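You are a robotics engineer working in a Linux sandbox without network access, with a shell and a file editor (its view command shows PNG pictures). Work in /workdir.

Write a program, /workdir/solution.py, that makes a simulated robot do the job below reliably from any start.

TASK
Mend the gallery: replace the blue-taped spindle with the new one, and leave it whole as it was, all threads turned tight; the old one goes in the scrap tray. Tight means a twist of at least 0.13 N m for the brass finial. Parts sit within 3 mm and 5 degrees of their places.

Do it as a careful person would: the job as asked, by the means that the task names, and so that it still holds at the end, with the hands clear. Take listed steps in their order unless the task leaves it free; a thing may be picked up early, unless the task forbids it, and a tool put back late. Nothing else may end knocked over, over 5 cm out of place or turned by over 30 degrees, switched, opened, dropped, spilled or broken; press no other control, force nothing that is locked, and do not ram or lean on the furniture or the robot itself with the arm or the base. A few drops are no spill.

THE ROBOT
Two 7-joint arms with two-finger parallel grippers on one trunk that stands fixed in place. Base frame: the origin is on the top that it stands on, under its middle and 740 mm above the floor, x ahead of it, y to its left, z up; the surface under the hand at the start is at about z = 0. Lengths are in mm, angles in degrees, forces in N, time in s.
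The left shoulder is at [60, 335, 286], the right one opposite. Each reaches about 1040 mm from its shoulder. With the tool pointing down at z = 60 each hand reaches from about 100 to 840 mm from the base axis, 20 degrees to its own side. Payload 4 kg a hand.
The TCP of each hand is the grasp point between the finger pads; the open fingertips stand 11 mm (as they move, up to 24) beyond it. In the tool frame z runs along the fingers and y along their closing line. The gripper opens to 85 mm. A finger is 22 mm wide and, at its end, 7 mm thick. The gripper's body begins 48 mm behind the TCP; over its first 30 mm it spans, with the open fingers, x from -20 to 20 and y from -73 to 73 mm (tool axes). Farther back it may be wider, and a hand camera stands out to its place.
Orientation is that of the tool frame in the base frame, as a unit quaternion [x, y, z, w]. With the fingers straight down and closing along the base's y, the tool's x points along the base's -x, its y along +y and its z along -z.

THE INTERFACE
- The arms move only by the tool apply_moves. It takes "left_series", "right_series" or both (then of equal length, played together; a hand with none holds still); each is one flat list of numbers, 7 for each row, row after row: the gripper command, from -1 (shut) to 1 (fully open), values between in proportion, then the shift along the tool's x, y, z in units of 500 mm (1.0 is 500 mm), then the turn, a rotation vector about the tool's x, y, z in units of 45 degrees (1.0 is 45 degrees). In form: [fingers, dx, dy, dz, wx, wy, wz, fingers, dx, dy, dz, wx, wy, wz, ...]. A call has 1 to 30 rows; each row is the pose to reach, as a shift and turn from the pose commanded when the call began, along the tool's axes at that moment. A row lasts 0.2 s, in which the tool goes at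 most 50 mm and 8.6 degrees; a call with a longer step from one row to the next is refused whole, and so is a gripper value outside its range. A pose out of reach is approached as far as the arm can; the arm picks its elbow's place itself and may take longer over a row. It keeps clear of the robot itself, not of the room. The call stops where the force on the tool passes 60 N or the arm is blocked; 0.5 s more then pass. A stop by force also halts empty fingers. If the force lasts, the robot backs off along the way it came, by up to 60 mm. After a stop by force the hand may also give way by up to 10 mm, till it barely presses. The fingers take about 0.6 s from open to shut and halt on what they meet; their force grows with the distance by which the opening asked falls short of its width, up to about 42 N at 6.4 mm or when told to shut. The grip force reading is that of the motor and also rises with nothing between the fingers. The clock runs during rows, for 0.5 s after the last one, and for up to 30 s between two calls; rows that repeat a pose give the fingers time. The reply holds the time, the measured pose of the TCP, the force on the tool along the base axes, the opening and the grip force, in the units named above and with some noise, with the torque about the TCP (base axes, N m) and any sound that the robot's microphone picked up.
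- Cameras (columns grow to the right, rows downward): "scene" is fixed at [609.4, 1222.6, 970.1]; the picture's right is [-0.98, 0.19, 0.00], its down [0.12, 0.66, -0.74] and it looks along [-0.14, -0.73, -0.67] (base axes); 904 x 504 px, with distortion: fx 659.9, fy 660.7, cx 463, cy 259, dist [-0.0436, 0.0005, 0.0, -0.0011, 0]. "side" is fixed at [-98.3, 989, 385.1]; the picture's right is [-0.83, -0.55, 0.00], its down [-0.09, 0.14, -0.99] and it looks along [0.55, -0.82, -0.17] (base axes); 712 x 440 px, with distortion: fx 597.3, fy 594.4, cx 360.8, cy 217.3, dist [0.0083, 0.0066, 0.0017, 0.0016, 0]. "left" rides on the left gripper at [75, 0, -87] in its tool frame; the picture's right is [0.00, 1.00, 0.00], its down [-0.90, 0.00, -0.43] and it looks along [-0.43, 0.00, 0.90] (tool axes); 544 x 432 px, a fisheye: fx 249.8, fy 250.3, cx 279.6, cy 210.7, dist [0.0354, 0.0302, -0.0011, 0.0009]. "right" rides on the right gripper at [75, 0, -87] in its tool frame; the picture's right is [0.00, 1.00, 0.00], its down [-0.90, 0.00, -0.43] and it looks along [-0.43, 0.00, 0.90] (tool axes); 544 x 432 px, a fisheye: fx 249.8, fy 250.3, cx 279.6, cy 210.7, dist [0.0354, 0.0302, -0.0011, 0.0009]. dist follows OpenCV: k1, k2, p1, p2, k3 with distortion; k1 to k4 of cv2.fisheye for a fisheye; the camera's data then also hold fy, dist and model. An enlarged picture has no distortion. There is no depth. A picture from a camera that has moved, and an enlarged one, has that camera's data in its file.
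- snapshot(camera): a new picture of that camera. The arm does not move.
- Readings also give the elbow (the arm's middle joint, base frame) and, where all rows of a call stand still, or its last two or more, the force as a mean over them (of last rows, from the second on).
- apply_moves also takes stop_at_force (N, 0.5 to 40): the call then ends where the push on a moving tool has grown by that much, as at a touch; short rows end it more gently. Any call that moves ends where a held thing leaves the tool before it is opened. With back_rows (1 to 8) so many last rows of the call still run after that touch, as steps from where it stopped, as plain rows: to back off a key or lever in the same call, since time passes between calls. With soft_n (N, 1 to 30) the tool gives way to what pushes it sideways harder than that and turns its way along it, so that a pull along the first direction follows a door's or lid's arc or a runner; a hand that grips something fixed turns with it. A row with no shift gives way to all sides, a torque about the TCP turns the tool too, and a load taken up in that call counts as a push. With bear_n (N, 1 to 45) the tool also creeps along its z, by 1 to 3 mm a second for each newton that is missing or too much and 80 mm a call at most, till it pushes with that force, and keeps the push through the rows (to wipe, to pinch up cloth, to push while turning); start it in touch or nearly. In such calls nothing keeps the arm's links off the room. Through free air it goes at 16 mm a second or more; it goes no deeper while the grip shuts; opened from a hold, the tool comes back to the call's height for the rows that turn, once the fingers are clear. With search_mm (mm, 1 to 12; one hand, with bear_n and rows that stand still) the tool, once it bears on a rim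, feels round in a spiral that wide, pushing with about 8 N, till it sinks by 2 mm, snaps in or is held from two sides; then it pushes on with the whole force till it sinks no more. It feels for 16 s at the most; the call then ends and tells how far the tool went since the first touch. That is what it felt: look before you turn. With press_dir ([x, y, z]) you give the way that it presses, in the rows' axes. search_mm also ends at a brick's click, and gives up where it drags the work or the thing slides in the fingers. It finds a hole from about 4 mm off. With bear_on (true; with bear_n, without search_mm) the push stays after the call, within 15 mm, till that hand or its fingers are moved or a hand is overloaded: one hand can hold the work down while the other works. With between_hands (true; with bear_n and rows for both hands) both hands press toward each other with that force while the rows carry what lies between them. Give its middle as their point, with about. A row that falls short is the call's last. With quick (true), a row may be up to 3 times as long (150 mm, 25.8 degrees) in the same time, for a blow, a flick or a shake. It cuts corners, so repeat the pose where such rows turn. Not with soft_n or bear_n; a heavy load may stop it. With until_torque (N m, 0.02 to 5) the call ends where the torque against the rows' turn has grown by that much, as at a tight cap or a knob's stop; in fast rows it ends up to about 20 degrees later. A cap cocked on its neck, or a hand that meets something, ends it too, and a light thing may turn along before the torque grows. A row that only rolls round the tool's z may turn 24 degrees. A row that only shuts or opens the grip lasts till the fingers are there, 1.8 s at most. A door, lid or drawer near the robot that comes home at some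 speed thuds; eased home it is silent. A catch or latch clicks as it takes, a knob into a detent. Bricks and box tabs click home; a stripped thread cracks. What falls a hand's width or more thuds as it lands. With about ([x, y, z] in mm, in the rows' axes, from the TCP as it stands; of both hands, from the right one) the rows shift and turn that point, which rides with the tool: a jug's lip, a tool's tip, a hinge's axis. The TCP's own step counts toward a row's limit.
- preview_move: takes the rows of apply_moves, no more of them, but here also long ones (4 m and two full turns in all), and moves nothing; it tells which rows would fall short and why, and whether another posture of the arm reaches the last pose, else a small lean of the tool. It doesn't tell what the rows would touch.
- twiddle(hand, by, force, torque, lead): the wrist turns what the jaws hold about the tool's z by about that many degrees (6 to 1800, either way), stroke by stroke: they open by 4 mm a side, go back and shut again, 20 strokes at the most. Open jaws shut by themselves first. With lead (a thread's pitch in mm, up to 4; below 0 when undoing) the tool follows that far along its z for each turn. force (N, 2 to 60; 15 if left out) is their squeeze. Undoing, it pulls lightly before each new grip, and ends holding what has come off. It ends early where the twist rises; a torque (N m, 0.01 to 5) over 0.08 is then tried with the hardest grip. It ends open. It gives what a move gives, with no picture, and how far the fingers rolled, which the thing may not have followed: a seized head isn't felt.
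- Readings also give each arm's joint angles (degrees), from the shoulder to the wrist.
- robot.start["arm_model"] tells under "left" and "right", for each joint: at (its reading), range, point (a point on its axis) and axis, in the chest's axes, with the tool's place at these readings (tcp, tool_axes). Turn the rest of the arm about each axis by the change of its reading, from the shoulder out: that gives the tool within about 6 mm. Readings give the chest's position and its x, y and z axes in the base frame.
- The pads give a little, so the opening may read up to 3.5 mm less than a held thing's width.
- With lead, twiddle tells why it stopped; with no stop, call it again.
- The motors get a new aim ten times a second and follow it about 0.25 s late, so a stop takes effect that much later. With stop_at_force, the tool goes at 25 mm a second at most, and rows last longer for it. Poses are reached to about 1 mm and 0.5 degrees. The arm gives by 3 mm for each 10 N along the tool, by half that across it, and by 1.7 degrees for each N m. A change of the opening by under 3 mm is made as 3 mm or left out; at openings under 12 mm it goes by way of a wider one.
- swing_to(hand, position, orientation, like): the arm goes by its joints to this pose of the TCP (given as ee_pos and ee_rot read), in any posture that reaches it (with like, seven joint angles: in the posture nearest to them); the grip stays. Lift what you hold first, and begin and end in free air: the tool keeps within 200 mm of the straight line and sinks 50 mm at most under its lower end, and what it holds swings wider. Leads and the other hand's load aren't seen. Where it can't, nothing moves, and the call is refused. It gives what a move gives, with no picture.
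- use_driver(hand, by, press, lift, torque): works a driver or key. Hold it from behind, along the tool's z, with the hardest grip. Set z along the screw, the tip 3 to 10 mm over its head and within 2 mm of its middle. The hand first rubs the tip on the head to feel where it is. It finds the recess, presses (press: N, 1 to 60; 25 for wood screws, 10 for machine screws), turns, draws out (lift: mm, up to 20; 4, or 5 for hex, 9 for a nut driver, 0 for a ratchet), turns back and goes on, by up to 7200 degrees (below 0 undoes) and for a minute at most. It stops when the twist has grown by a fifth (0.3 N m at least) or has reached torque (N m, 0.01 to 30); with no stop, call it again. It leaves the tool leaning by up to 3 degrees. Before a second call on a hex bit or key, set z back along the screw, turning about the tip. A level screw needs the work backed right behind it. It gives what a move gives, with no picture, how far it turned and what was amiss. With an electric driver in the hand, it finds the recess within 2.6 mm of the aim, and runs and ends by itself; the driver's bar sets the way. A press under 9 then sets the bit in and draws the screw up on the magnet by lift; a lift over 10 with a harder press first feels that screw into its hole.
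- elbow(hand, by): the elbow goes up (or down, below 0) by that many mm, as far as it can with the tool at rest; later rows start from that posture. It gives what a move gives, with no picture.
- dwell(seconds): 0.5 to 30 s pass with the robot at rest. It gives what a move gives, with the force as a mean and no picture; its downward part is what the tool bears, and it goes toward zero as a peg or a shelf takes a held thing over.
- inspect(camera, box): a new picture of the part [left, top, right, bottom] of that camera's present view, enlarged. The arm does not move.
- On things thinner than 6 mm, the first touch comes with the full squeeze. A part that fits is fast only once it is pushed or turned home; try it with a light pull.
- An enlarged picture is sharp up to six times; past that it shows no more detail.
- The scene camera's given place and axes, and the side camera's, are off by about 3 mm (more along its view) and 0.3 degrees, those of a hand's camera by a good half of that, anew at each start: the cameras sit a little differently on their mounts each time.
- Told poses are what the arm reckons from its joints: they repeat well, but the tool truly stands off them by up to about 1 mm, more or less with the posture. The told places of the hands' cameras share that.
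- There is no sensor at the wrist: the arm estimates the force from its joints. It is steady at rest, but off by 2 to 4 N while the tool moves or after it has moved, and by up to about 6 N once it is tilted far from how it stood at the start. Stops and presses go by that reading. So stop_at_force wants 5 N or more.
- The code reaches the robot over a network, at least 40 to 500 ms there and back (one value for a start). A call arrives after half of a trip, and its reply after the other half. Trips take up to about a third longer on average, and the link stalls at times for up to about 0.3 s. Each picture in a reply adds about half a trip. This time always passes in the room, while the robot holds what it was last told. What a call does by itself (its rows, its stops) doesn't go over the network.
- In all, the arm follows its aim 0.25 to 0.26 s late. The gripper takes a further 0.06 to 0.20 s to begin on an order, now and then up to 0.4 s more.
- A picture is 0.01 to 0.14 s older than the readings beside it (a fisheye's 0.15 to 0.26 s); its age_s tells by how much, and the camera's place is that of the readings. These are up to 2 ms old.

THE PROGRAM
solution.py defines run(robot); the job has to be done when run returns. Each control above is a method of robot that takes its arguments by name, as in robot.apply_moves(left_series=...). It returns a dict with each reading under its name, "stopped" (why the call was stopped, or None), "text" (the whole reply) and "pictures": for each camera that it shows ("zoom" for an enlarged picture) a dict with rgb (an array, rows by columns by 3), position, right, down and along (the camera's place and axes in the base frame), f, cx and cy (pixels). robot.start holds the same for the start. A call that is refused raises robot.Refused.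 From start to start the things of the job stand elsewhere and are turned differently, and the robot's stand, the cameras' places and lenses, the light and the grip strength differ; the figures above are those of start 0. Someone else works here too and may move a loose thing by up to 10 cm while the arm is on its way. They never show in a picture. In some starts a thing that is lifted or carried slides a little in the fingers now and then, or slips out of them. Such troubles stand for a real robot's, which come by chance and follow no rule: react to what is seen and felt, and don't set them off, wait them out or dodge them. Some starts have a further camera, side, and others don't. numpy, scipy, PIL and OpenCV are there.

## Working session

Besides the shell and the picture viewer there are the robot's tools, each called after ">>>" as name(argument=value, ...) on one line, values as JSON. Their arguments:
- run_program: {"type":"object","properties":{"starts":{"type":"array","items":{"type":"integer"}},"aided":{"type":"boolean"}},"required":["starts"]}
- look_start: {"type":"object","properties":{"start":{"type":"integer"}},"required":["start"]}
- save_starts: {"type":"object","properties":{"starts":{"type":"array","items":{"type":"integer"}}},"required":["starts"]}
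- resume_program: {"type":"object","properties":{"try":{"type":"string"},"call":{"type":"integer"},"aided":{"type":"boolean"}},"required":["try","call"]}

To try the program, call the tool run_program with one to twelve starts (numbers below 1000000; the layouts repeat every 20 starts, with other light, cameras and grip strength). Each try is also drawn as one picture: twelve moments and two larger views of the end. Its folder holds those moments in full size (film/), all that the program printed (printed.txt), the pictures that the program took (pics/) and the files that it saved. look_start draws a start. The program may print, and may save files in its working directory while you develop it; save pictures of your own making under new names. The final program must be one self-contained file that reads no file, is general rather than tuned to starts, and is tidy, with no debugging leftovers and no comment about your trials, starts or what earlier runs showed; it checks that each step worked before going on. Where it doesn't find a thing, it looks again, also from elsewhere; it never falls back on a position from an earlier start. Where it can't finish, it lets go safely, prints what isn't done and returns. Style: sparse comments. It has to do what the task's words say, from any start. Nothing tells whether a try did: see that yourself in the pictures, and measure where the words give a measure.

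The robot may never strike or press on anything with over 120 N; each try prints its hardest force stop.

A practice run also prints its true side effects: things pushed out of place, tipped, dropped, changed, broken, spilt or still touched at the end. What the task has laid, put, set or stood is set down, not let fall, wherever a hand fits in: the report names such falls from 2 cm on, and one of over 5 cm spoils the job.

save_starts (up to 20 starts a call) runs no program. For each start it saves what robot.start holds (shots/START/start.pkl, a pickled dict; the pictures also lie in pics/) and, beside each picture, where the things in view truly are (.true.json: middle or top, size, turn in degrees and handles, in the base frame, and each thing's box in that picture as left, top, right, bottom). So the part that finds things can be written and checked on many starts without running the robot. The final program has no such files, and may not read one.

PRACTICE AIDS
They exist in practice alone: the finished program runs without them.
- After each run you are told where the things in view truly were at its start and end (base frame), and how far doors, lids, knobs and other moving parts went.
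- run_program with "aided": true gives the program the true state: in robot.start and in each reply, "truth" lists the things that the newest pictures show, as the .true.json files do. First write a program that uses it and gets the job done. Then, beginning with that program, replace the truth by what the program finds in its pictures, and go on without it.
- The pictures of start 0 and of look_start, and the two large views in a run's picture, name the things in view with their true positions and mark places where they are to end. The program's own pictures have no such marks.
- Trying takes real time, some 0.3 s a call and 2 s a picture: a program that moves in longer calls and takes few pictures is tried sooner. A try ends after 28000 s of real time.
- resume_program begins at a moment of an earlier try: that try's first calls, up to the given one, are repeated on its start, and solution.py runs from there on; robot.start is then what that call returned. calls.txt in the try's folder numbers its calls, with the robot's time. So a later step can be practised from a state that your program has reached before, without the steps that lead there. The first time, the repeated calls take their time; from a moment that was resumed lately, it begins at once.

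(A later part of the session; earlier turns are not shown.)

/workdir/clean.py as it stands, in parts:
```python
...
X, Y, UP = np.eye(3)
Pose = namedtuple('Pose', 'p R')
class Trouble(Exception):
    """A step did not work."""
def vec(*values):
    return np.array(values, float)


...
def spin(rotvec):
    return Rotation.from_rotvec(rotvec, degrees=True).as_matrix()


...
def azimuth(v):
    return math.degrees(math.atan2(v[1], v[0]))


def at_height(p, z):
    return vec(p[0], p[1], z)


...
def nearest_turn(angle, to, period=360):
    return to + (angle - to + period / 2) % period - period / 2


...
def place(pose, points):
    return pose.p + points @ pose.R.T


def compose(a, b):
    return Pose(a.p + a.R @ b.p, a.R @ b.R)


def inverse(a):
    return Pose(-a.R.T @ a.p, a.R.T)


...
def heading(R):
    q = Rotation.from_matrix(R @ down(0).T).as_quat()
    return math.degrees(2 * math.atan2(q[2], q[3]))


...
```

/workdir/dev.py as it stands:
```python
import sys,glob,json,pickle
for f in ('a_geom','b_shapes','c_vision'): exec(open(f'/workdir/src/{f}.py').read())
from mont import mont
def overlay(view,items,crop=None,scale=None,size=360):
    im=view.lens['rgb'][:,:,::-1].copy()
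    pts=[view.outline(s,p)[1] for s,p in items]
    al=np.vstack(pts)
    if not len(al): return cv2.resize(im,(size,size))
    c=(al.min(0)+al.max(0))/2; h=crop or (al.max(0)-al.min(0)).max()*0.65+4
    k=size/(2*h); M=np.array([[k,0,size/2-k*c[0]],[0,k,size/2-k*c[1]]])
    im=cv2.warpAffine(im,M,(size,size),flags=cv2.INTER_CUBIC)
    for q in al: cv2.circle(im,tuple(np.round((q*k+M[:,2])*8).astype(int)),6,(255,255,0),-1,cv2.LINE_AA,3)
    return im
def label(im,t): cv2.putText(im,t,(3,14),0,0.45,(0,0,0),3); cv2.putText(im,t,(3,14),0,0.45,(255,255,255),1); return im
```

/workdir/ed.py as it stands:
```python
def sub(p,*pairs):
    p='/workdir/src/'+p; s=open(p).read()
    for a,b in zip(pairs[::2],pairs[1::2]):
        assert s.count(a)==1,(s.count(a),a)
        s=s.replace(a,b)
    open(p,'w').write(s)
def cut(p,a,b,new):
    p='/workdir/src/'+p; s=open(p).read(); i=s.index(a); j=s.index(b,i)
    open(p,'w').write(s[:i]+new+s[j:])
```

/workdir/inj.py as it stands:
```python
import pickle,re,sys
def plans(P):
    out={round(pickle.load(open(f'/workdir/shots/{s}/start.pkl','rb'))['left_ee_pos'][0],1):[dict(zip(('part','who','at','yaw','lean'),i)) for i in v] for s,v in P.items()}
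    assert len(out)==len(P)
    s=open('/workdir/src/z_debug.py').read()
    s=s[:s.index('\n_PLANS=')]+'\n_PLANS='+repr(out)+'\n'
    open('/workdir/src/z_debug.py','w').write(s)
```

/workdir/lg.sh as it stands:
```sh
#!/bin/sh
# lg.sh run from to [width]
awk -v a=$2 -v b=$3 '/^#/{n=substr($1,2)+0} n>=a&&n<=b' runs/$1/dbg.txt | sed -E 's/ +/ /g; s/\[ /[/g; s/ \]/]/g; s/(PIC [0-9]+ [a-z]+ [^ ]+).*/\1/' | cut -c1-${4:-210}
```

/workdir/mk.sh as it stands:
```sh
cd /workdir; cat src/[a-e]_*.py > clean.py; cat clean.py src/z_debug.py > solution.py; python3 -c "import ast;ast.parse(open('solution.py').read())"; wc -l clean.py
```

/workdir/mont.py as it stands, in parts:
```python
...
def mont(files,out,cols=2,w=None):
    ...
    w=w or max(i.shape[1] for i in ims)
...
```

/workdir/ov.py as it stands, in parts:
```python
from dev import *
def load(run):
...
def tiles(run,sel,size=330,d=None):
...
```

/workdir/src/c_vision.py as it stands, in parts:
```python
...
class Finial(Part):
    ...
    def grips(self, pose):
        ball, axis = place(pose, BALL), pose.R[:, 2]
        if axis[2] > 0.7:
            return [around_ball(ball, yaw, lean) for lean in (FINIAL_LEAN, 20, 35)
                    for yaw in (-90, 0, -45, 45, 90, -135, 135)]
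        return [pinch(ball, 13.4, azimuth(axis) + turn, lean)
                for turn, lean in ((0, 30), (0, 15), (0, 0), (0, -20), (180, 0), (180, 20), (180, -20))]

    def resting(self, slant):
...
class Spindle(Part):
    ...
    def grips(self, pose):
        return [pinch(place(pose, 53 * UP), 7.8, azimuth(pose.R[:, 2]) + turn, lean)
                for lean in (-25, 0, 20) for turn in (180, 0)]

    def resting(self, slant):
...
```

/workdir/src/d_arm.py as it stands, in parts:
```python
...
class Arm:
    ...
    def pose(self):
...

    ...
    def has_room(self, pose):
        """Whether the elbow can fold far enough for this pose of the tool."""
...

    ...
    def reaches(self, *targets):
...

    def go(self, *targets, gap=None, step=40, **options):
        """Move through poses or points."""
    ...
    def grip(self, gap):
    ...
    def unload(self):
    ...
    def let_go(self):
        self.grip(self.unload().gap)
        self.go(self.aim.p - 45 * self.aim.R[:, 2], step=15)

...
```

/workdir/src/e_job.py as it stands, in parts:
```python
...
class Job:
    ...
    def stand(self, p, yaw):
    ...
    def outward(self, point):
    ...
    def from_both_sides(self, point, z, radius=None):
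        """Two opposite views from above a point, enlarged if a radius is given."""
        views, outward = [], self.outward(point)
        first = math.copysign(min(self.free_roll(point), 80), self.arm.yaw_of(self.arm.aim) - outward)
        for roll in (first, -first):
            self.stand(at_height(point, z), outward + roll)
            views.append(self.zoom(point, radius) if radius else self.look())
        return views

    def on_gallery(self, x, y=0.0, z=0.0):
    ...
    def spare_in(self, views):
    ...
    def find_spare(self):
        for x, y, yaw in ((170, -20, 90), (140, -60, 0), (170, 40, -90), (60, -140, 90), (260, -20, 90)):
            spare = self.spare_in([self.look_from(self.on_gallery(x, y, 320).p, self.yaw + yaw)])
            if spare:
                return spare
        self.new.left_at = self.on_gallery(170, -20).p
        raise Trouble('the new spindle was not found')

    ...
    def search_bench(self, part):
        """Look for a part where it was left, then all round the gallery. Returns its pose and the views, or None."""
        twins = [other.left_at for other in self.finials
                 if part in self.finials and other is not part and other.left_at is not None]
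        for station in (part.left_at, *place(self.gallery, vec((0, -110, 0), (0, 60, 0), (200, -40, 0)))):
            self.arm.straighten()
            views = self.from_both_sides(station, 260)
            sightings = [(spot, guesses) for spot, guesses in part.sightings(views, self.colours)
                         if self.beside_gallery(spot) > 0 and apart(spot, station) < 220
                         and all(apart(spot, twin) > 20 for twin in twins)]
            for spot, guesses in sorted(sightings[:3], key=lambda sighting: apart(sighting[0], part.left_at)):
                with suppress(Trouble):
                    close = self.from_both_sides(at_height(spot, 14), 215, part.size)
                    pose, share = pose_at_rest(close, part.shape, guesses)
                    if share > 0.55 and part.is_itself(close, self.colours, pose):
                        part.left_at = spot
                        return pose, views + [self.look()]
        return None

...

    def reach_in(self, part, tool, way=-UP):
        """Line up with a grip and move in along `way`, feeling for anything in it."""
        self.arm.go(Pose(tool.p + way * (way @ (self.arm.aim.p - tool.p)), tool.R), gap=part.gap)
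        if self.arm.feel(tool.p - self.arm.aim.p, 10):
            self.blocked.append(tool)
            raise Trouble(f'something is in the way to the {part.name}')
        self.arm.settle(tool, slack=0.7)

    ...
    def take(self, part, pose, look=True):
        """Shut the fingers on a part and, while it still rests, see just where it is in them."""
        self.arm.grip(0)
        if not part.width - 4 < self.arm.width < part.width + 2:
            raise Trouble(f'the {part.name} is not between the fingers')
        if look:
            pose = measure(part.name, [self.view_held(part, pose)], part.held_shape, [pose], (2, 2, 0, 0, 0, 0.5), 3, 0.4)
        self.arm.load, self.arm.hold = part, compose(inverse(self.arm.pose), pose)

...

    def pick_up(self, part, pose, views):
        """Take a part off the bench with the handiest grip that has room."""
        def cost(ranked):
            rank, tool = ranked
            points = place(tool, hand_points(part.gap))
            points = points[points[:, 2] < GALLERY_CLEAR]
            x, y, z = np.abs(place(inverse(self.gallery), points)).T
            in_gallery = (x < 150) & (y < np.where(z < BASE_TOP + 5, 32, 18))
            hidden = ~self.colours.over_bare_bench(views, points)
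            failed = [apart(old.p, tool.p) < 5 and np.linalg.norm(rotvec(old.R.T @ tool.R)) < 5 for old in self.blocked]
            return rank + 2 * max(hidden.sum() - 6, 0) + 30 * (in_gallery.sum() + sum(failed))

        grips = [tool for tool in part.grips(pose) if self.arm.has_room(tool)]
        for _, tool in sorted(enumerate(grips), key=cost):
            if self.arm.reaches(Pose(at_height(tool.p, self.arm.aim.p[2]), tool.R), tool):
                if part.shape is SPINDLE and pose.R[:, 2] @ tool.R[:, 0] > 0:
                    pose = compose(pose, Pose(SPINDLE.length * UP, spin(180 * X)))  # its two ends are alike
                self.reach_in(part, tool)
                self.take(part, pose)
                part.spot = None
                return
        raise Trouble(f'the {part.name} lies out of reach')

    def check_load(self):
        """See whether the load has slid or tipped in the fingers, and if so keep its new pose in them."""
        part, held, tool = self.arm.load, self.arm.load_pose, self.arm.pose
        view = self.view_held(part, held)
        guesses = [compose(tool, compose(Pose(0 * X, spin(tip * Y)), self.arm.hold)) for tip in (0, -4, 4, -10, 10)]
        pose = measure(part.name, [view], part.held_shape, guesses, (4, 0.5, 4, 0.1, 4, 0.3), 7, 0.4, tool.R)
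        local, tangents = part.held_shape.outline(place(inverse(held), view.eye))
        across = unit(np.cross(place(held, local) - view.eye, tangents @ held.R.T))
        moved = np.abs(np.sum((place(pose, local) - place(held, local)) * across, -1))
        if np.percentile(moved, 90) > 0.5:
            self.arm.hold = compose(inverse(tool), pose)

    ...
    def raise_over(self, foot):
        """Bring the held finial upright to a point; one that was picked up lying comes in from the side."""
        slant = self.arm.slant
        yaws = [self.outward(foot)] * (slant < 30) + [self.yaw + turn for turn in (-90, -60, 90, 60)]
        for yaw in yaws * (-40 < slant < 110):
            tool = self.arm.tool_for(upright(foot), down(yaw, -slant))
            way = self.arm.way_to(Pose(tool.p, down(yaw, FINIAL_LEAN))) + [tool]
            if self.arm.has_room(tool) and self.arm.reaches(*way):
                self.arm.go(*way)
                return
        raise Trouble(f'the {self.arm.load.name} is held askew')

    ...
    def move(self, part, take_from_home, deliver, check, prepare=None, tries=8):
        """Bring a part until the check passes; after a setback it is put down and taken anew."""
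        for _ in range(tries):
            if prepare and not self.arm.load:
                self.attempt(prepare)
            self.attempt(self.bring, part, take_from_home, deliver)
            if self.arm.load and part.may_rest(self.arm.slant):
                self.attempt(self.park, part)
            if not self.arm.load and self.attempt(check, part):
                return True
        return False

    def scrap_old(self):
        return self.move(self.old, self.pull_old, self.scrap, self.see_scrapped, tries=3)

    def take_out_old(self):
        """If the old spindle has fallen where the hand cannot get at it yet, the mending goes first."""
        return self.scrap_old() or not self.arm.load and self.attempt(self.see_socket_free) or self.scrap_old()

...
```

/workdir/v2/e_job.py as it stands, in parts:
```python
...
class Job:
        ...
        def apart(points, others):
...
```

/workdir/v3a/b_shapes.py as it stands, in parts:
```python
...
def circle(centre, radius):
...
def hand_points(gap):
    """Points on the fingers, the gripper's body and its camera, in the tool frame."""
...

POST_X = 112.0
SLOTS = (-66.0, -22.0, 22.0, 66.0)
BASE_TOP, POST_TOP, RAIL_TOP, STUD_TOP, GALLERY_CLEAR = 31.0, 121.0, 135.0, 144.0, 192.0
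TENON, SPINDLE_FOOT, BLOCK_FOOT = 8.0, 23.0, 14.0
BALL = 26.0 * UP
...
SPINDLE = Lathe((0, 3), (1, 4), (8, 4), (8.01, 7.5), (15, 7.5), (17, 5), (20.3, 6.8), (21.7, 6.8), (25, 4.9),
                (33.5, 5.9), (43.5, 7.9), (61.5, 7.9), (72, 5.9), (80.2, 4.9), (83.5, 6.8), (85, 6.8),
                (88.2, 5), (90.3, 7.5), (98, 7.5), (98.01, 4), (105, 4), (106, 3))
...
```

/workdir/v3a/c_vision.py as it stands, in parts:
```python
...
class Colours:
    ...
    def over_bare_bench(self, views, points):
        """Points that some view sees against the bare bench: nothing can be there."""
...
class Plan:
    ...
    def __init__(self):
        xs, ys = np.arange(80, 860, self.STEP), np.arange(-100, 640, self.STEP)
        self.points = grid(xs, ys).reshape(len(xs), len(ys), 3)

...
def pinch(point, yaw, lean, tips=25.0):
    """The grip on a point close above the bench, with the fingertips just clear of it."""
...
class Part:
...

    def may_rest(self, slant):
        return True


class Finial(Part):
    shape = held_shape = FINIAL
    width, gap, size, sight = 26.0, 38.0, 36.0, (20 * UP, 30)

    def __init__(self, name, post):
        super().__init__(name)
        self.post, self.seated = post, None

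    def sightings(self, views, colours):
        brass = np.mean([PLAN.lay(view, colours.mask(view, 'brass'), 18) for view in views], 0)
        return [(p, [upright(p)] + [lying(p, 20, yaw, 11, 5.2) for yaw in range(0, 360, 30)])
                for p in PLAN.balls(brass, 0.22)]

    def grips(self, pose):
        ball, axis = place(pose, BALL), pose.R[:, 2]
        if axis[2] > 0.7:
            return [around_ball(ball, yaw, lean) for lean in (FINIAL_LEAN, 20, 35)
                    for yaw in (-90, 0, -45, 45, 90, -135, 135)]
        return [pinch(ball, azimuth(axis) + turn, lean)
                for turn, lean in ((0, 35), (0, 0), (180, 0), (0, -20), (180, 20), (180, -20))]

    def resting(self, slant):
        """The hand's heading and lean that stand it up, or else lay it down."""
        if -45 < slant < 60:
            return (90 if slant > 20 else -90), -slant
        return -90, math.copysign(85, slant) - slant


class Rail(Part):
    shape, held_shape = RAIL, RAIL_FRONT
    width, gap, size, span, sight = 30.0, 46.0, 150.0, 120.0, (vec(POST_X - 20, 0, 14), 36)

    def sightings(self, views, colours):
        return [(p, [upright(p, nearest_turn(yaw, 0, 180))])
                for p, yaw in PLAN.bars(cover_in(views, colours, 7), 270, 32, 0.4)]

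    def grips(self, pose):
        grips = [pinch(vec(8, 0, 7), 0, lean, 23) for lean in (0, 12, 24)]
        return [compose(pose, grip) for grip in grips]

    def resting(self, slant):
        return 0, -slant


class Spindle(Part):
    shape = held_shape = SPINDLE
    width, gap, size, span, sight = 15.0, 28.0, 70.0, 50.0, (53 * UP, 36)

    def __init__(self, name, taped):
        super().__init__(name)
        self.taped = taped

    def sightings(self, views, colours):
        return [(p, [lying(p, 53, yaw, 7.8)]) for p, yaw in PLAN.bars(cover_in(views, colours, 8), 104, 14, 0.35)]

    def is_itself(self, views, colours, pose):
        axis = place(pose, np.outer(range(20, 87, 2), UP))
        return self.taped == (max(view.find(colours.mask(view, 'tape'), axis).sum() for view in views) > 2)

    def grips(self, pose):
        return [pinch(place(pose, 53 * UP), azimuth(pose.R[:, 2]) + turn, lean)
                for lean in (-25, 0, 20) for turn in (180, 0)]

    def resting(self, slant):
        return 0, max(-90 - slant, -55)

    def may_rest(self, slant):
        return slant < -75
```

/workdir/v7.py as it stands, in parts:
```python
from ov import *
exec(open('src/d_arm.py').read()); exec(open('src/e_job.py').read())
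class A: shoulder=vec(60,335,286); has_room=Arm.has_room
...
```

```bash
cd /workdir && for s in 2 3 7; do grep -E "FIT.*(seat)|MOVED|seat/feel|raise_over" runs/023_start$s/dbg.txt | grep -A0 -E "place_finial" | grep -v PIC | sed -E 's/ +/ /g' | cut -c1-150 | grep -v check_load | head -12; echo; done; python3 -c "
from ov import *
ims=tiles('023_start2',lambda i,f:f['who'].endswith('seat/measure_stud'),250)[:4]+tiles('023_start3',lambda i,f:f['who'].endswith('seat/measure_stud'),250)[:4]
mont(ims,'pics/m.png',4,250)
"
```

```text
#247 602.3 place_finial/raise_over [281.4 290.6 64.7] e [ 0.5 -0. -0.3] yaw -90.1 [-0.1 49.6] F [-0.7, -0.8, -2.1] Mz 0.0 w 25.6 24.7 j [ 39 57 -21 11
#248 603.5 place_finial/raise_over/grip [281.5 290.7 65. ] e [0.6 0.1 0. ] yaw -89.8 [-0.1 49.7] F [-0.3, -0.5, -2.3] Mz -0.06 w 48.3 0.1 j [ 39 57 -2
#249 604.7 place_finial/raise_over [281. 290.4 125.1] e [ 0.1 -0.2 0.1] yaw -89.9 [-0. 49.6] F [2.4, -0.3, -5.0] Mz 0.22 w 48.3 0.0 j [ 37 48 -24 119 
#250 606.1 place_finial/raise_over/grip [280.9 290.3 124.9] e [-0. -0.3 -0.1] yaw -89.8 [-0.1 49.7] F [2.5, -0.6, -4.9] Mz 0.24 w 0.0 20.1 j [ 37 48 -
#251 609.3 place_finial/raise_over [310.5 342. 220. ] e [0.2 0.1 0. ] yaw -89.9 [-0.1 8. ] F [-0.8, -1.9, 1.1] Mz -0.12 w 0.0 20.5 j [ -9 0 -16 125 10
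#252 610.1 place_finial/raise_over/grip [310.5 341.8 219.9] e [ 0.2 -0.1 -0.1] yaw -89.9 [-0.2 8.1] F [-1.0, -1.8, 1.0] Mz -0.13 w 0.0 20.3 j [ -9 0 -
#252 610.1 place_finial/raise_over [310.5 341.8 219.9] e [ 0.2 -0.1 -0.1] yaw -89.9 [-0.2 8.1] F [-1.0, -1.8, 1.0] Mz -0.13 w 0.0 20.3 j [ -9 0 -16 12
#280 660.3 place_finial/raise_over [413.3 428.3 208.3] e [ 0.3 -0.5 0.1] yaw 90.9 [ 0.2 57.1] F [1.1, -0.9, -3.3] Mz 0.21 w 25.6 24.9 j [ 60 61 44 114
 FIT 131 place_finial/seat/measure_stud STUD_END [412.67 440.95 121. ] d [-0.5 0.54 0. ] rot [0. 0. 0.] share 0.83
--
#285 664.7 place_finial/seat/feel [412.4 429.9 168.1] e [ 0.3 0.9 -0. ] yaw 91.2 [ 0.1 57. ] F [0.8, -0.3, -1.2] Mz 0.1 w 25.6 24.7 j [ 59 67 42 114 3
#339 839.1 place_finial/raise_over [341.7 300.3 64. ] e [ 0.7 -0.2 -1. ] yaw -0.1 [-49.6 0.1] F [-0.5, 0.1, -1.9] Mz 0.03 w 25.6 25.2 j [ 9 63 11 83 -

#241 553.6 place_finial/raise_over [410. 170.6 64.3] e [-0.4 0.3 -0.7] yaw -89.8 [-0.1 49.7] F [1.1, -0.5, 0.2] Mz 0.34 w 25.2 26.4 j [58 63 13 83 25 
#242 554.8 place_finial/raise_over/grip [410. 170.5 64.4] e [-0.4 0.2 -0.6] yaw -89.8 [-0.1 49.7] F [1.2, -0.5, 0.7] Mz 0.36 w 48.4 0.1 j [58 63 13 83
#243 555.9 place_finial/raise_over [410.6 170.4 125.1] e [0.2 0.1 0.1] yaw -89.9 [ 0. 49.6] F [1.3, 0.4, 0.6] Mz 0.32 w 48.4 0.1 j [58 57 13 84 26 89 
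#244 557.3 place_finial/raise_over/grip [410.6 170.2 125.1] e [ 0.2 -0.1 0.1] yaw -89.8 [-0. 49.6] F [1.4, 0.4, 0.5] Mz 0.33 w 0.0 20.8 j [58 57 13 84
#245 560.3 place_finial/raise_over [385.5 189.4 219.9] e [-0.2 -0.6 -0.1] yaw -89.6 [0.2 8. ] F [1.0, -1.0, 0.3] Mz 0.23 w 0.0 21.5 j [ 36 14 9 108 6 
#246 561.1 place_finial/raise_over/grip [385.4 189.4 219.8] e [-0.3 -0.6 -0.2] yaw -89.8 [0.2 8. ] F [1.0, -0.9, 0.2] Mz 0.23 w 0.0 20.9 j [ 36 14 9 1
#246 561.1 place_finial/raise_over [385.4 189.4 219.8] e [-0.3 -0.6 -0.2] yaw -89.8 [0.2 8. ] F [1.0, -0.9, 0.2] Mz 0.23 w 0.0 20.9 j [ 36 14 9 108 6 
#277 620.8 place_finial/raise_over [460.3 303.6 215. ] e [-0.5 0.2 -0.5] yaw -89.6 [ 0.8 -46.8] F [0.3, -2.0, -0.5] Mz -0.09 w 25.5 25.9 j [-40 37 -14
 FIT 126 place_finial/seat/measure_stud STUD_END [460.11 292.55 121. ] d [-0.68 1.53 0. ] rot [0. 0. 0.] share 0.43
--
#314 691.7 place_finial/raise_over [460.6 303.2 211.1] e [-0.2 -0.8 0.1] yaw -89.6 [ 1.1 -53.7] F [-0.3, -0.8, 0.0] Mz -0.07 w 25.5 25.9 j [-64 59 -51
 FIT 150 place_finial/seat/measure_stud STUD_END [460.65 290.47 121. ] d [-0.14 -0.54 0. ] rot [0. 0. 0.] share 0.91

#250 634.7 place_finial/raise_over [361.2 260.1 64.7] e [ 0.3 0.1 -0.3] yaw 0.0 [-49.6 -0. ] F [-1.3, -2.7, 2.6] Mz -0.42 w 25.7 31.7 j [ 7 64 0 78 -6
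#251 636.0 place_finial/raise_over/grip [361.3 260.1 65. ] e [0.4 0.1 0. ] yaw 0.0 [-49.6 -0. ] F [-1.3, -2.8, 3.2] Mz -0.41 w 48.5 0.0 j [ 7 64 0 78 
#252 637.5 place_finial/raise_over [361. 260.4 125.3] e [0.1 0.4 0.3] yaw 0.0 [-49.6 -0. ] F [-1.1, -0.2, 1.2] Mz -0.19 w 48.5 0.0 j [ 7 58 0 78 -6 10
#253 638.9 place_finial/raise_over/grip [361.1 260.5 125. ] e [0.2 0.5 0. ] yaw 0.0 [-49.6 -0. ] F [-1.1, -0.1, 1.1] Mz -0.17 w 0.0 26.5 j [ 7 58 0 78
#254 644.1 place_finial/raise_over [335.6 292.2 219.6] e [ 0.2 0.1 -0.4] yaw -90.1 [0. 7.9] F [0.8, -1.5, 0.8] Mz 0.04 w 0.0 26.0 j [ 0 5 -17 120 11 5
#255 645.1 place_finial/raise_over/grip [335.7 292.1 219.8] e [ 0.3 0. -0.2] yaw -90.0 [0. 7.9] F [0.8, -1.5, 0.8] Mz 0.03 w 0.0 25.5 j [ 0 5 -17 120 
#255 645.1 place_finial/raise_over [335.7 292.1 219.8] e [ 0.3 0. -0.2] yaw -90.0 [0. 7.9] F [0.8, -1.5, 0.8] Mz 0.03 w 0.0 25.5 j [ 0 5 -17 120 11 58
#282 705.1 place_finial/raise_over [411.4 404.4 210.8] e [0.2 0.5 0.2] yaw -89.0 [ 0.7 -53.8] F [-2.0, -2.7, 0.3] Mz -0.11 w 25.7 31.9 j [-46 48 1 94 
 FIT 131 place_finial/seat/measure_stud STUD_END [411.39 390.93 121. ] d [-0.39 0.45 0. ] rot [0. 0. 0.] share 0.91
--
#287 710.3 place_finial/seat/feel [411.9 404. 171.3] e [ 0.4 -1.2 -0. ] yaw -89.4 [ 0.5 -54.2] F [-3.4, -3.1, 3.3] Mz 0.18 w 25.7 31.5 j [-47 53 0 94 
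#336 878.0 place_finial/raise_over [330.9 239.3 64.4] e [-0.2 -0.5 -0.6] yaw -89.9 [-0.4 49.6] F [1.5, 0.1, -0.2] Mz 0.02 w 25.7 31.6 j [ 49 57 -5 105
```

View /workdir/pics/m.png

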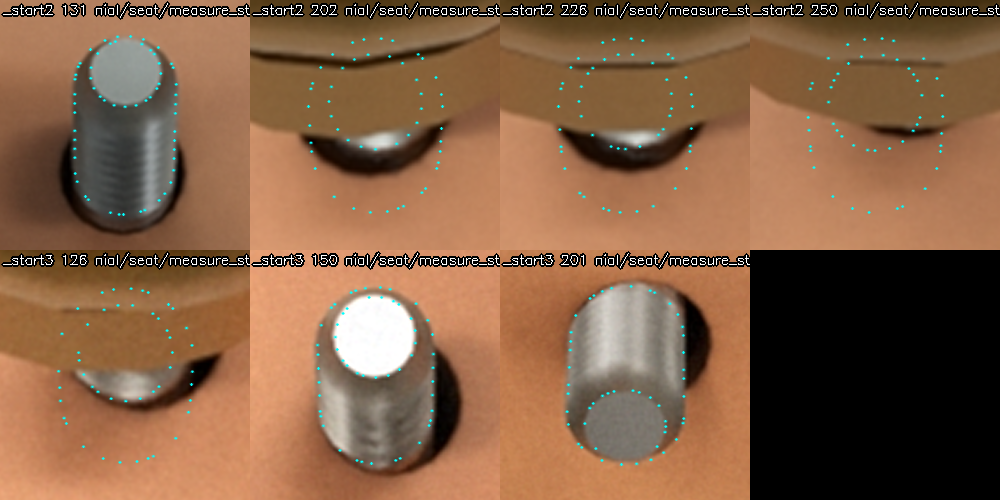

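```bash
cd /workdir && ./lg.sh 023_start1 174 193 170 | grep -E "FIT|PREV|reach_in" | tail -7; ./lg.sh 023_start9 299 311 330 | grep -v PIC | tail -6;  python3 -c "
from ov import *
d=load('023_start1'); a=[p['rgb'] for p in d['pics'] if p['who']=='search_bench' and p['call']<193][-1]
d=load('023_start9'); b=[p['rgb'] for p in d['pics'] if p['who']=='search_bench' and 299<p['call']<311 and p['rgb'].shape[1]==544][0]
cv2.imwrite('pics/m.png',np.hstack([a,b])[...,::-1])
"; grep -B3 "slipped" runs/023_start2/dbg.txt | tail -4 | cut -c1-260
```

```text
 FIT 70 take_out_old/scrap_old/search_bench/pose_at_rest SPINDLE [207.57 120.34 7.28] d [-0.09 -0.23 -0.52] rot [5.09 0.1 0.04] share 0.14
 FIT 71 take_out_old/scrap_old/search_bench/pose_at_rest SPINDLE [526.59 137.75 7.8] d [0.69 0.25 0.] rot [0. 0. 2.02] share 0.74
 FIT 72 take_out_old/scrap_old/search_bench/pose_at_rest SPINDLE [526.72 137.73 6.62] d [0.13 -0.01 -1.18] rot [0.02 -0.23 0.] share 0.74
#187 PREVIEW left hand would fall short: row 13, 14, 15 (row 13: joint 6, 7 at its end (1 is at the shoulder); short by 2.0 mm and 19.0 degrees; another posture of the ar
#188 PREVIEW every row is in reach
#189 465.8 take_out_old/scrap_old/pick_up/reach_in [486.4 159.6 214.6] e [0.4 0.3 -0.4] yaw -28.1 [-17. 9.3] F [0.5, 1.8, 1.7] Mz 0.15 w 28.1 0.1 j [22 40 -2 70 3 90 4] 
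#191 476.2 take_out_old/scrap_old/pick_up/reach_in/feel [485.9 159.1 41.8] e [-0.1 -0.2 -0.] yaw -28.1 [-16.9 9.2] F [-0.8, 1.2, 3.1] Mz 0.08 w 28.1 0.1 j [22 52 -2 81 3 
#306 688.4 search_bench [299.3 232.5 259.9] e [0. 1.3 -0.1] yaw -103.3 [0. 0.] F [0.3, -0.7, -0.2] Mz -0.27 w 85.1 0.1 j [-2 -3 -22 118 -1 64 83] 
#308 692.5 search_bench [146.9 245.8 224.6] e [0. 0. 0.] yaw -114.0 [0. -0.3] F [3.7, 0.1, -1.2] Mz -0.19 w 85.1 0.1 j [71 -24 16 140 7 64 54] left hand out of reach, approached as far as the arm can: row 5 (row 5: the arm would meet the robot's body; short by 11.0 mm and 1.0 degrees)
#309 693.5 search_bench [157.7 255.7 260.6] e [0. 0. 0.] yaw -110.7 [-0.3 -0.] F [0.6, -3.3, -1.3] Mz -0.16 w 85.1 0.2 j [69 -27 17 133 8 73 55] left hand out of reach, approached as far as the arm can: row 2 (row 2: the arm would meet the robot's body; short by 21.0 mm and 5.0 degrees)
#310 694.3 back_off/grip [157.7 255.7 260.5] e [0. 0. -0.1] yaw -110.7 [-0.1 0.2] F [0.6, -3.3, -1.2] Mz -0.15 w 85.1 0.1 j [69 -27 17 133 8 73 54] 
#311 695.3 back_off [157.7 255.7 260.5] e [0. 0. -0.1] yaw -110.7 [-0.2 0.1] F [0.6, -3.2, -1.2] Mz -0.16 w 85.1 0.0 j [69 -27 17 133 8 73 54] 
FAILED bring far finial | a pose is out of reach | t 695.3 #311
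#594 1346.5 place_finial/raise_over [329.5 234.1 160.9] e [0. 0. 0.] yaw -91.9 [ 1.2 28.7] F [0.0, -0.3, -2.0] Mz -0.01 w 0.0 19.9 j [  8  33 -49 116  42  76  10] stopped in row 5 (left hand): the held thing left the tool; the commanded pose is now the measure
#595 1347.5 back_off/grip [329.9 234.1 160.4] e [ 0.4  0.  -0.5] yaw -91.9 [ 1.  28.9] F [0.3, -0.6, -0.4] Mz -0.02 w 12.0 0.0 j [  8  33 -49 116  42  76  10] 
#596 1348.9 back_off [329.2 233.8 216.7] e [-0.3 -0.3  0.1] yaw -91.9 [ 1.1 28.8] F [-1.2, -2.3, -1.7] Mz -0.14 w 12.0 0.2 j [  5  26 -52 112  36  83  18] 
FAILED bring near finial | the near finial slipped out of the fingers | t 1348.9 #596Traceback (most recent call last):
  File "<string>", line 3, in <module>
    d=load('023_start1'); a=[p['rgb'] for p in d['pics'] if p['who']=='search_bench' and p['call']<193][-1]
                            ~~~~~~~~~~~~~~~~~~~~~~~~~~~~~~~~~~~~~~~~~~~~~~~~~~~~~~~~~~~~~~~~~~~~~~~~~~~^^^^
IndexError: list index out of range
```

View /workdir/pics/m.png

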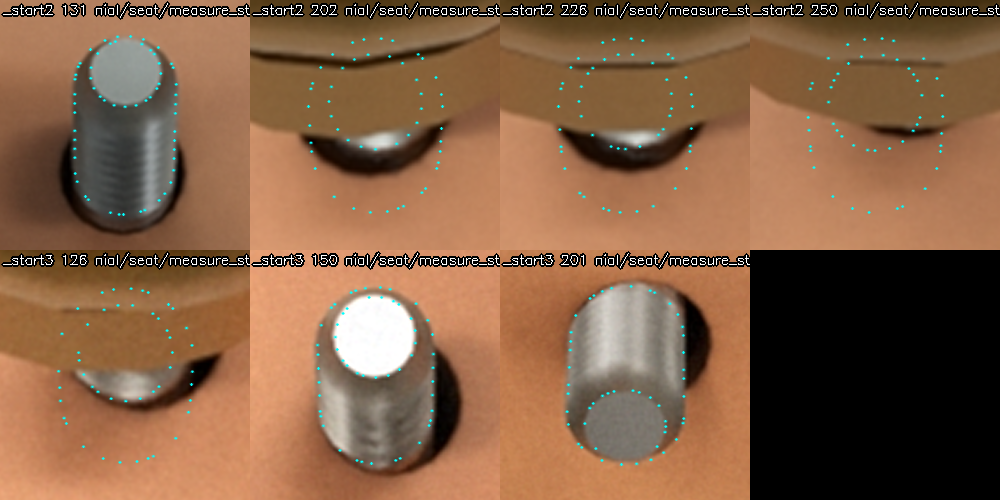

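```bash
cd /workdir && python3 -c "
from ov import *
d=load('023_start1'); a=[p['rgb'] for p in d['pics'] if p['who'].endswith('search_bench') and p['call']<193][-1]
d=load('023_start9'); b=[p['rgb'] for p in d['pics'] if p['who'].endswith('search_bench') and 299<p['call']<311 and p['rgb'].shape[1]==544][-1]
c=cv2.imread('runs/023_start9/film/'+sorted(__import__('os').listdir('runs/023_start9/film'))[-1])[...,::-1]
c=cv2.resize(c,(int(c.shape[1]*432/c.shape[0]),432))
cv2.imwrite('pics/m.png',np.hstack([a,b,c])[...,::-1])
"
```

```text
(no output)
```

View /workdir/pics/m.png

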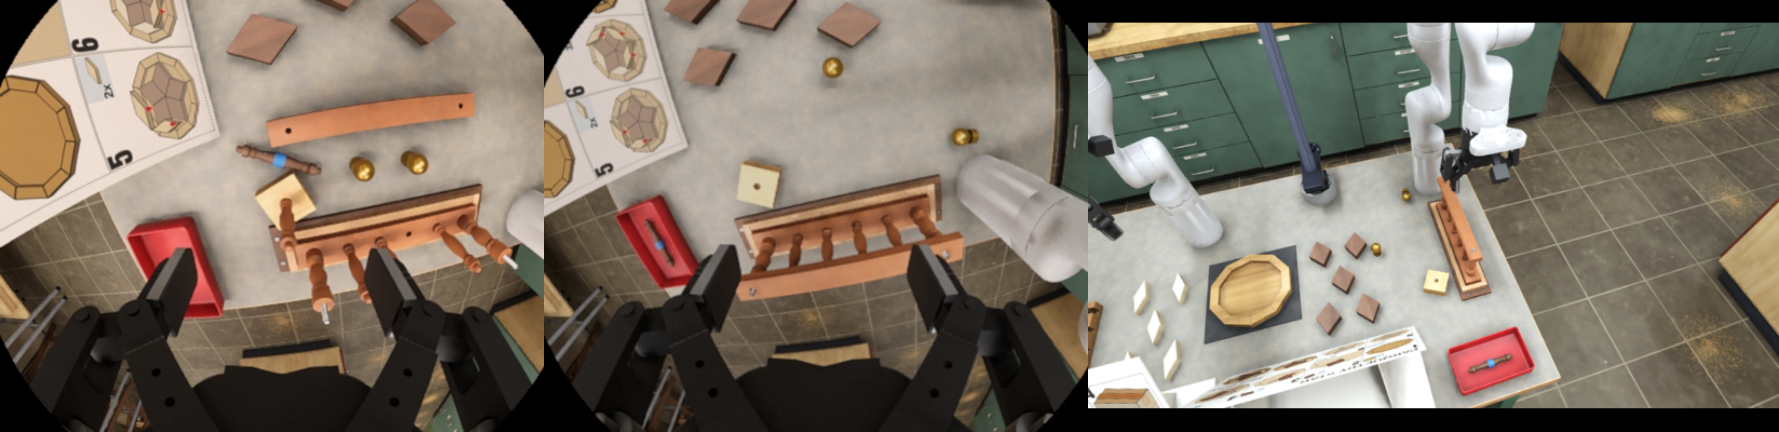

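```bash
cd /workdir && python3 - <<'EOF'
from ed import *
sub('b_shapes.py',
'''POST_X = 112.0''','''WRIST = np.vstack([circle((0, 0, z), 45).points[::4] for z in range(-120, -271, -30)])
POST_X = 112.0''')
sub('c_vision.py',
'np.arange(80, 860, self.STEP), np.arange(-100, 640, self.STEP)','np.arange(0, 860, self.STEP), np.arange(-160, 640, self.STEP)',
'''    def may_rest(self, slant):
        return True
''','''    def gripped(self, pose, tool):
        """Its pose once the fingers have shut on it."""
        return pose

    def may_rest(self, slant):
        return True
''',
'width, gap, size, sight = 26.0, 38.0, 36.0,','widths, gap, size, sight = (26, 40), 38.0, 36.0,',
'width, gap, size, span, sight = 30.0,','widths, gap, size, span, sight = (30,),',
'width, gap, size, span, sight = 15.0,','widths, gap, size, span, sight = (15,),',
'''        return [pinch(ball, 13.4, azimuth(axis) + turn, lean)
                for turn, lean in ((0, 30), (0, 15), (0, 0), (0, -20), (180, 0), (180, 20), (180, -20))]
''','''        return [pinch(ball - 6 * axis * (abs(turn) == 90), 13.4, azimuth(axis) + turn, lean)
                for turn in (0, 180, 40, -40, 90, -90, 140, -140) for lean in (15, 0, -20, 37)]

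    def gripped(self, pose, tool):
        """The pads turn a lying finial square to themselves."""
        R = spin(UP * nearest_turn(heading(tool.R) - azimuth(pose.R[:, 2]), 0, 90)) @ pose.R
        return Pose(place(pose, BALL) - R @ BALL, R)
''',
'''        return [pinch(place(pose, 53 * UP), 7.8, azimuth(pose.R[:, 2]) + turn, lean)
                for lean in (-25, 0, 20) for turn in (180, 0)]
''','''        return [pinch(place(pose, (53 + way * shift) * UP), 7.8, azimuth(-way * pose.R[:, 2]), lean)
                for lean in (-25, 0, 20, 37) for shift in (0, 35) for way in (1, -1)]

    def gripped(self, pose, tool):
        """Its two ends are alike; the one toward the camera counts as its foot."""
        return compose(pose, Pose(SPINDLE.length * UP, spin(180 * X))) if pose.R[:, 2] @ tool.R[:, 0] > 0 else pose
''')
sub('d_arm.py',
'self.grip(self.unload().gap)','self.grip(max(self.unload().gap, self.width + 12))')
sub('e_job.py',
'''        views, outward = [], self.outward(point)
''','''        views, outward = [], self.outward(point)
        above = point + max(128 - apart(point, self.arm.shoulder), 0) * spin(UP * outward)[:, 0]
''',
'self.stand(at_height(point, z), outward + roll)','self.stand(at_height(above, z), outward + roll)',
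'''        self.new.left_at = self.on_gallery(170, -20).p
''','',
'vec((0, -110, 0), (0, 60, 0), (200, -40, 0))','vec((0, -110, 0), (0, 60, 0), (200, -40, 0), (0, -300, 0))',
'apart(spot, station) < 220','apart(spot, station) < 270',
'''    def reach_in(self, part, tool, way=-UP):
        """Line up with a grip and move in along `way`, feeling for anything in it."""
        self.arm.go(Pose(tool.p + way * (way @ (self.arm.aim.p - tool.p)), tool.R), gap=part.gap)
''','''    def reach_in(self, part, tool, way=-UP, gap=None):
        """Line up with a grip and move in along `way`, feeling for anything in it."""
        self.arm.go(Pose(tool.p + way * (way @ (self.arm.aim.p - tool.p)), tool.R), gap=gap or part.gap)
''',
'if not part.width - 4 < self.arm.width < part.width + 2:','if not any(-4 < self.arm.width - width < 2 for width in part.widths):',
'''        yaws = [self.outward(foot)] * (slant < 30) + [self.yaw + turn for turn in (-90, -60, 90, 60)]
        for yaw in yaws * (-40 < slant < 110):
''','''        yaws = [self.outward(foot)] * (slant < 5) + [self.yaw + turn for turn in (-90, -60, 90, 60)]
        stud_shows = abs(self.arm.hold.R[1, 2]) < 0.2 and (-40 < slant < 5 or 63 < slant < 95)
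        for yaw in yaws * stud_shows:
''',
'''        for _ in range(tries):
            if prepare''','''        for k in range(tries):
            if k > 1 and part.left_at is None:
                part.left_at = self.gallery.p
            if prepare''',
'''    def scrap_old(self):
        return self.move(self.old, self.pull_old, self.scrap, self.see_scrapped, tries=3)
''','''    def scrap_old(self, tries=8):
        return self.move(self.old, self.pull_old, self.scrap, self.see_scrapped, tries=tries)
''',
'return self.scrap_old() or not','return self.scrap_old(3) or not')
cut('e_job.py','    def pick_up(self','    def check_load','''    def collides(self, points, spare):
        x, y, z = np.abs(place(inverse(self.gallery), points)).T
        hits = (x < 150) & (y < np.where(z < BASE_TOP + 5, 32, 18)) & (z < GALLERY_CLEAR - 10)
        if spare:
            hits |= (apart(points, spare.p) < 26) & (z < BLOCK_FOOT + SPINDLE.length + 8)
        return hits.any()

    def pick_up(self, part, pose, views):
        """Take a part off the bench with the handiest grip that has room."""
        spare = self.new.left_at is None and self.spare_in(views)
        choices = []
        for rank, tool in enumerate(part.grips(pose)):
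            across = np.abs((place(pose, part.shape.hull) - tool.p) @ tool.R[:, 1]).max()
            gap = 2 * across + part.gap - part.widths[0]
            hand = place(tool, hand_points(gap))
            if self.arm.has_room(tool) and not self.collides(np.vstack([hand, place(tool, WRIST)]), spare):
                hidden = np.sum(~self.colours.over_bare_bench(views, hand))
                failed = sum(apart(old.p, tool.p) < 5 and np.abs(old.R - tool.R).max() < 0.1 for old in self.blocked)
                choices.append((rank + 2 * max(hidden - 6, 0) + 40 * failed, rank, tool, gap))
        for _, _, tool, gap in sorted(choices):
            if self.arm.reaches(Pose(at_height(tool.p, self.arm.aim.p[2]), tool.R), tool):
                self.reach_in(part, tool, gap=gap)
                self.take(part, part.gripped(pose, tool))
                part.spot = None
                return
        raise Trouble(f'the {part.name} lies out of reach')

''')
EOF
sh mk.sh; grep -n "\.width\b" src/[ce]_*.py | head; grep -E "search_bench" runs/023_start9/dbg.txt | grep -v PIC | head -40 | awk '{print $1,$2,$4,$5,$6,$7,$NF}' | grep -v "^FIT" | head -20
```

```text
1362 clean.py
src/e_job.py:208:        if not any(-4 < self.arm.width - width < 2 for width in part.widths):
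src/e_job.py:520:            self.arm.grip(max(self.arm.gap, self.arm.width + 12))
#203 503.6 [299.3 179.7 259.9] e -79]
#205 508.5 [299.4 179.9 259.5] e 81]
#207 510.5 [300.1 179.6 215. ] 80]
#209 515.4 [300.1 179.8 215.2] e -80]
#234 554.9 [315.1 235.6 259.9] e -78]
#236 559.8 [315.4 236.2 260.5] e 82]
#238 561.2 [315.5 238. 214.6] e 80]
#240 566.1 [315.6 238.1 214.7] e -79]
#265 611.9 [316. 237.5 259.6] e -79]
#267 616.8 [315.8 237.1 260. ] 81]
#269 618.6 [159.6 245.9 227. ] degrees)
#270 620.4 [300. 231. 259.5] e 82]
#272 625.3 [299.5 230.8 259.4] e -78]
#274 627.7 [125.9 246. 219. ] degrees)
#275 630.5 [299. 402.3 258.8] e 43]
#277 635.4 [299.1 401.9 259.4] e -86]
#279 637.0 [299.5 402.4 349.3] e -91]
#281 645.0 [499. 299.9 259.8] e -76]
#283 650.0 [498.9 300.7 260.2] e 72]
#299 673.5 [315.3 237.6 260.1] e 82]
```

```bash
cd /workdir && python3 -c "
from inj import plans
plans({
2:[('far','place_finial',(-140,-120,75),-50,50),('near','place_finial',(0,-58,70),-45,50)],
9:[('far','place_finial',(20,-120,200),0,30),('near','place_finial',(-170,-100,75),-70,50)],
5:[('far','place_finial',(-60,-75,200),-30,8),('near','place_finial',(-100,-60,215),0,8)],
8:[('far','place_finial',(100,-50,215),0,8),('near','place_finial',(-112,-30,215),0,8)],
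1:[('old','scrap',(150,-150,200),0,30)],
12:[('new','fit_spare',(60,-60,300),90,0),('rail','fit_rail',(0,-110,200),0,0)],
})"; sh mk.sh
```

```text
1362 clean.py
```

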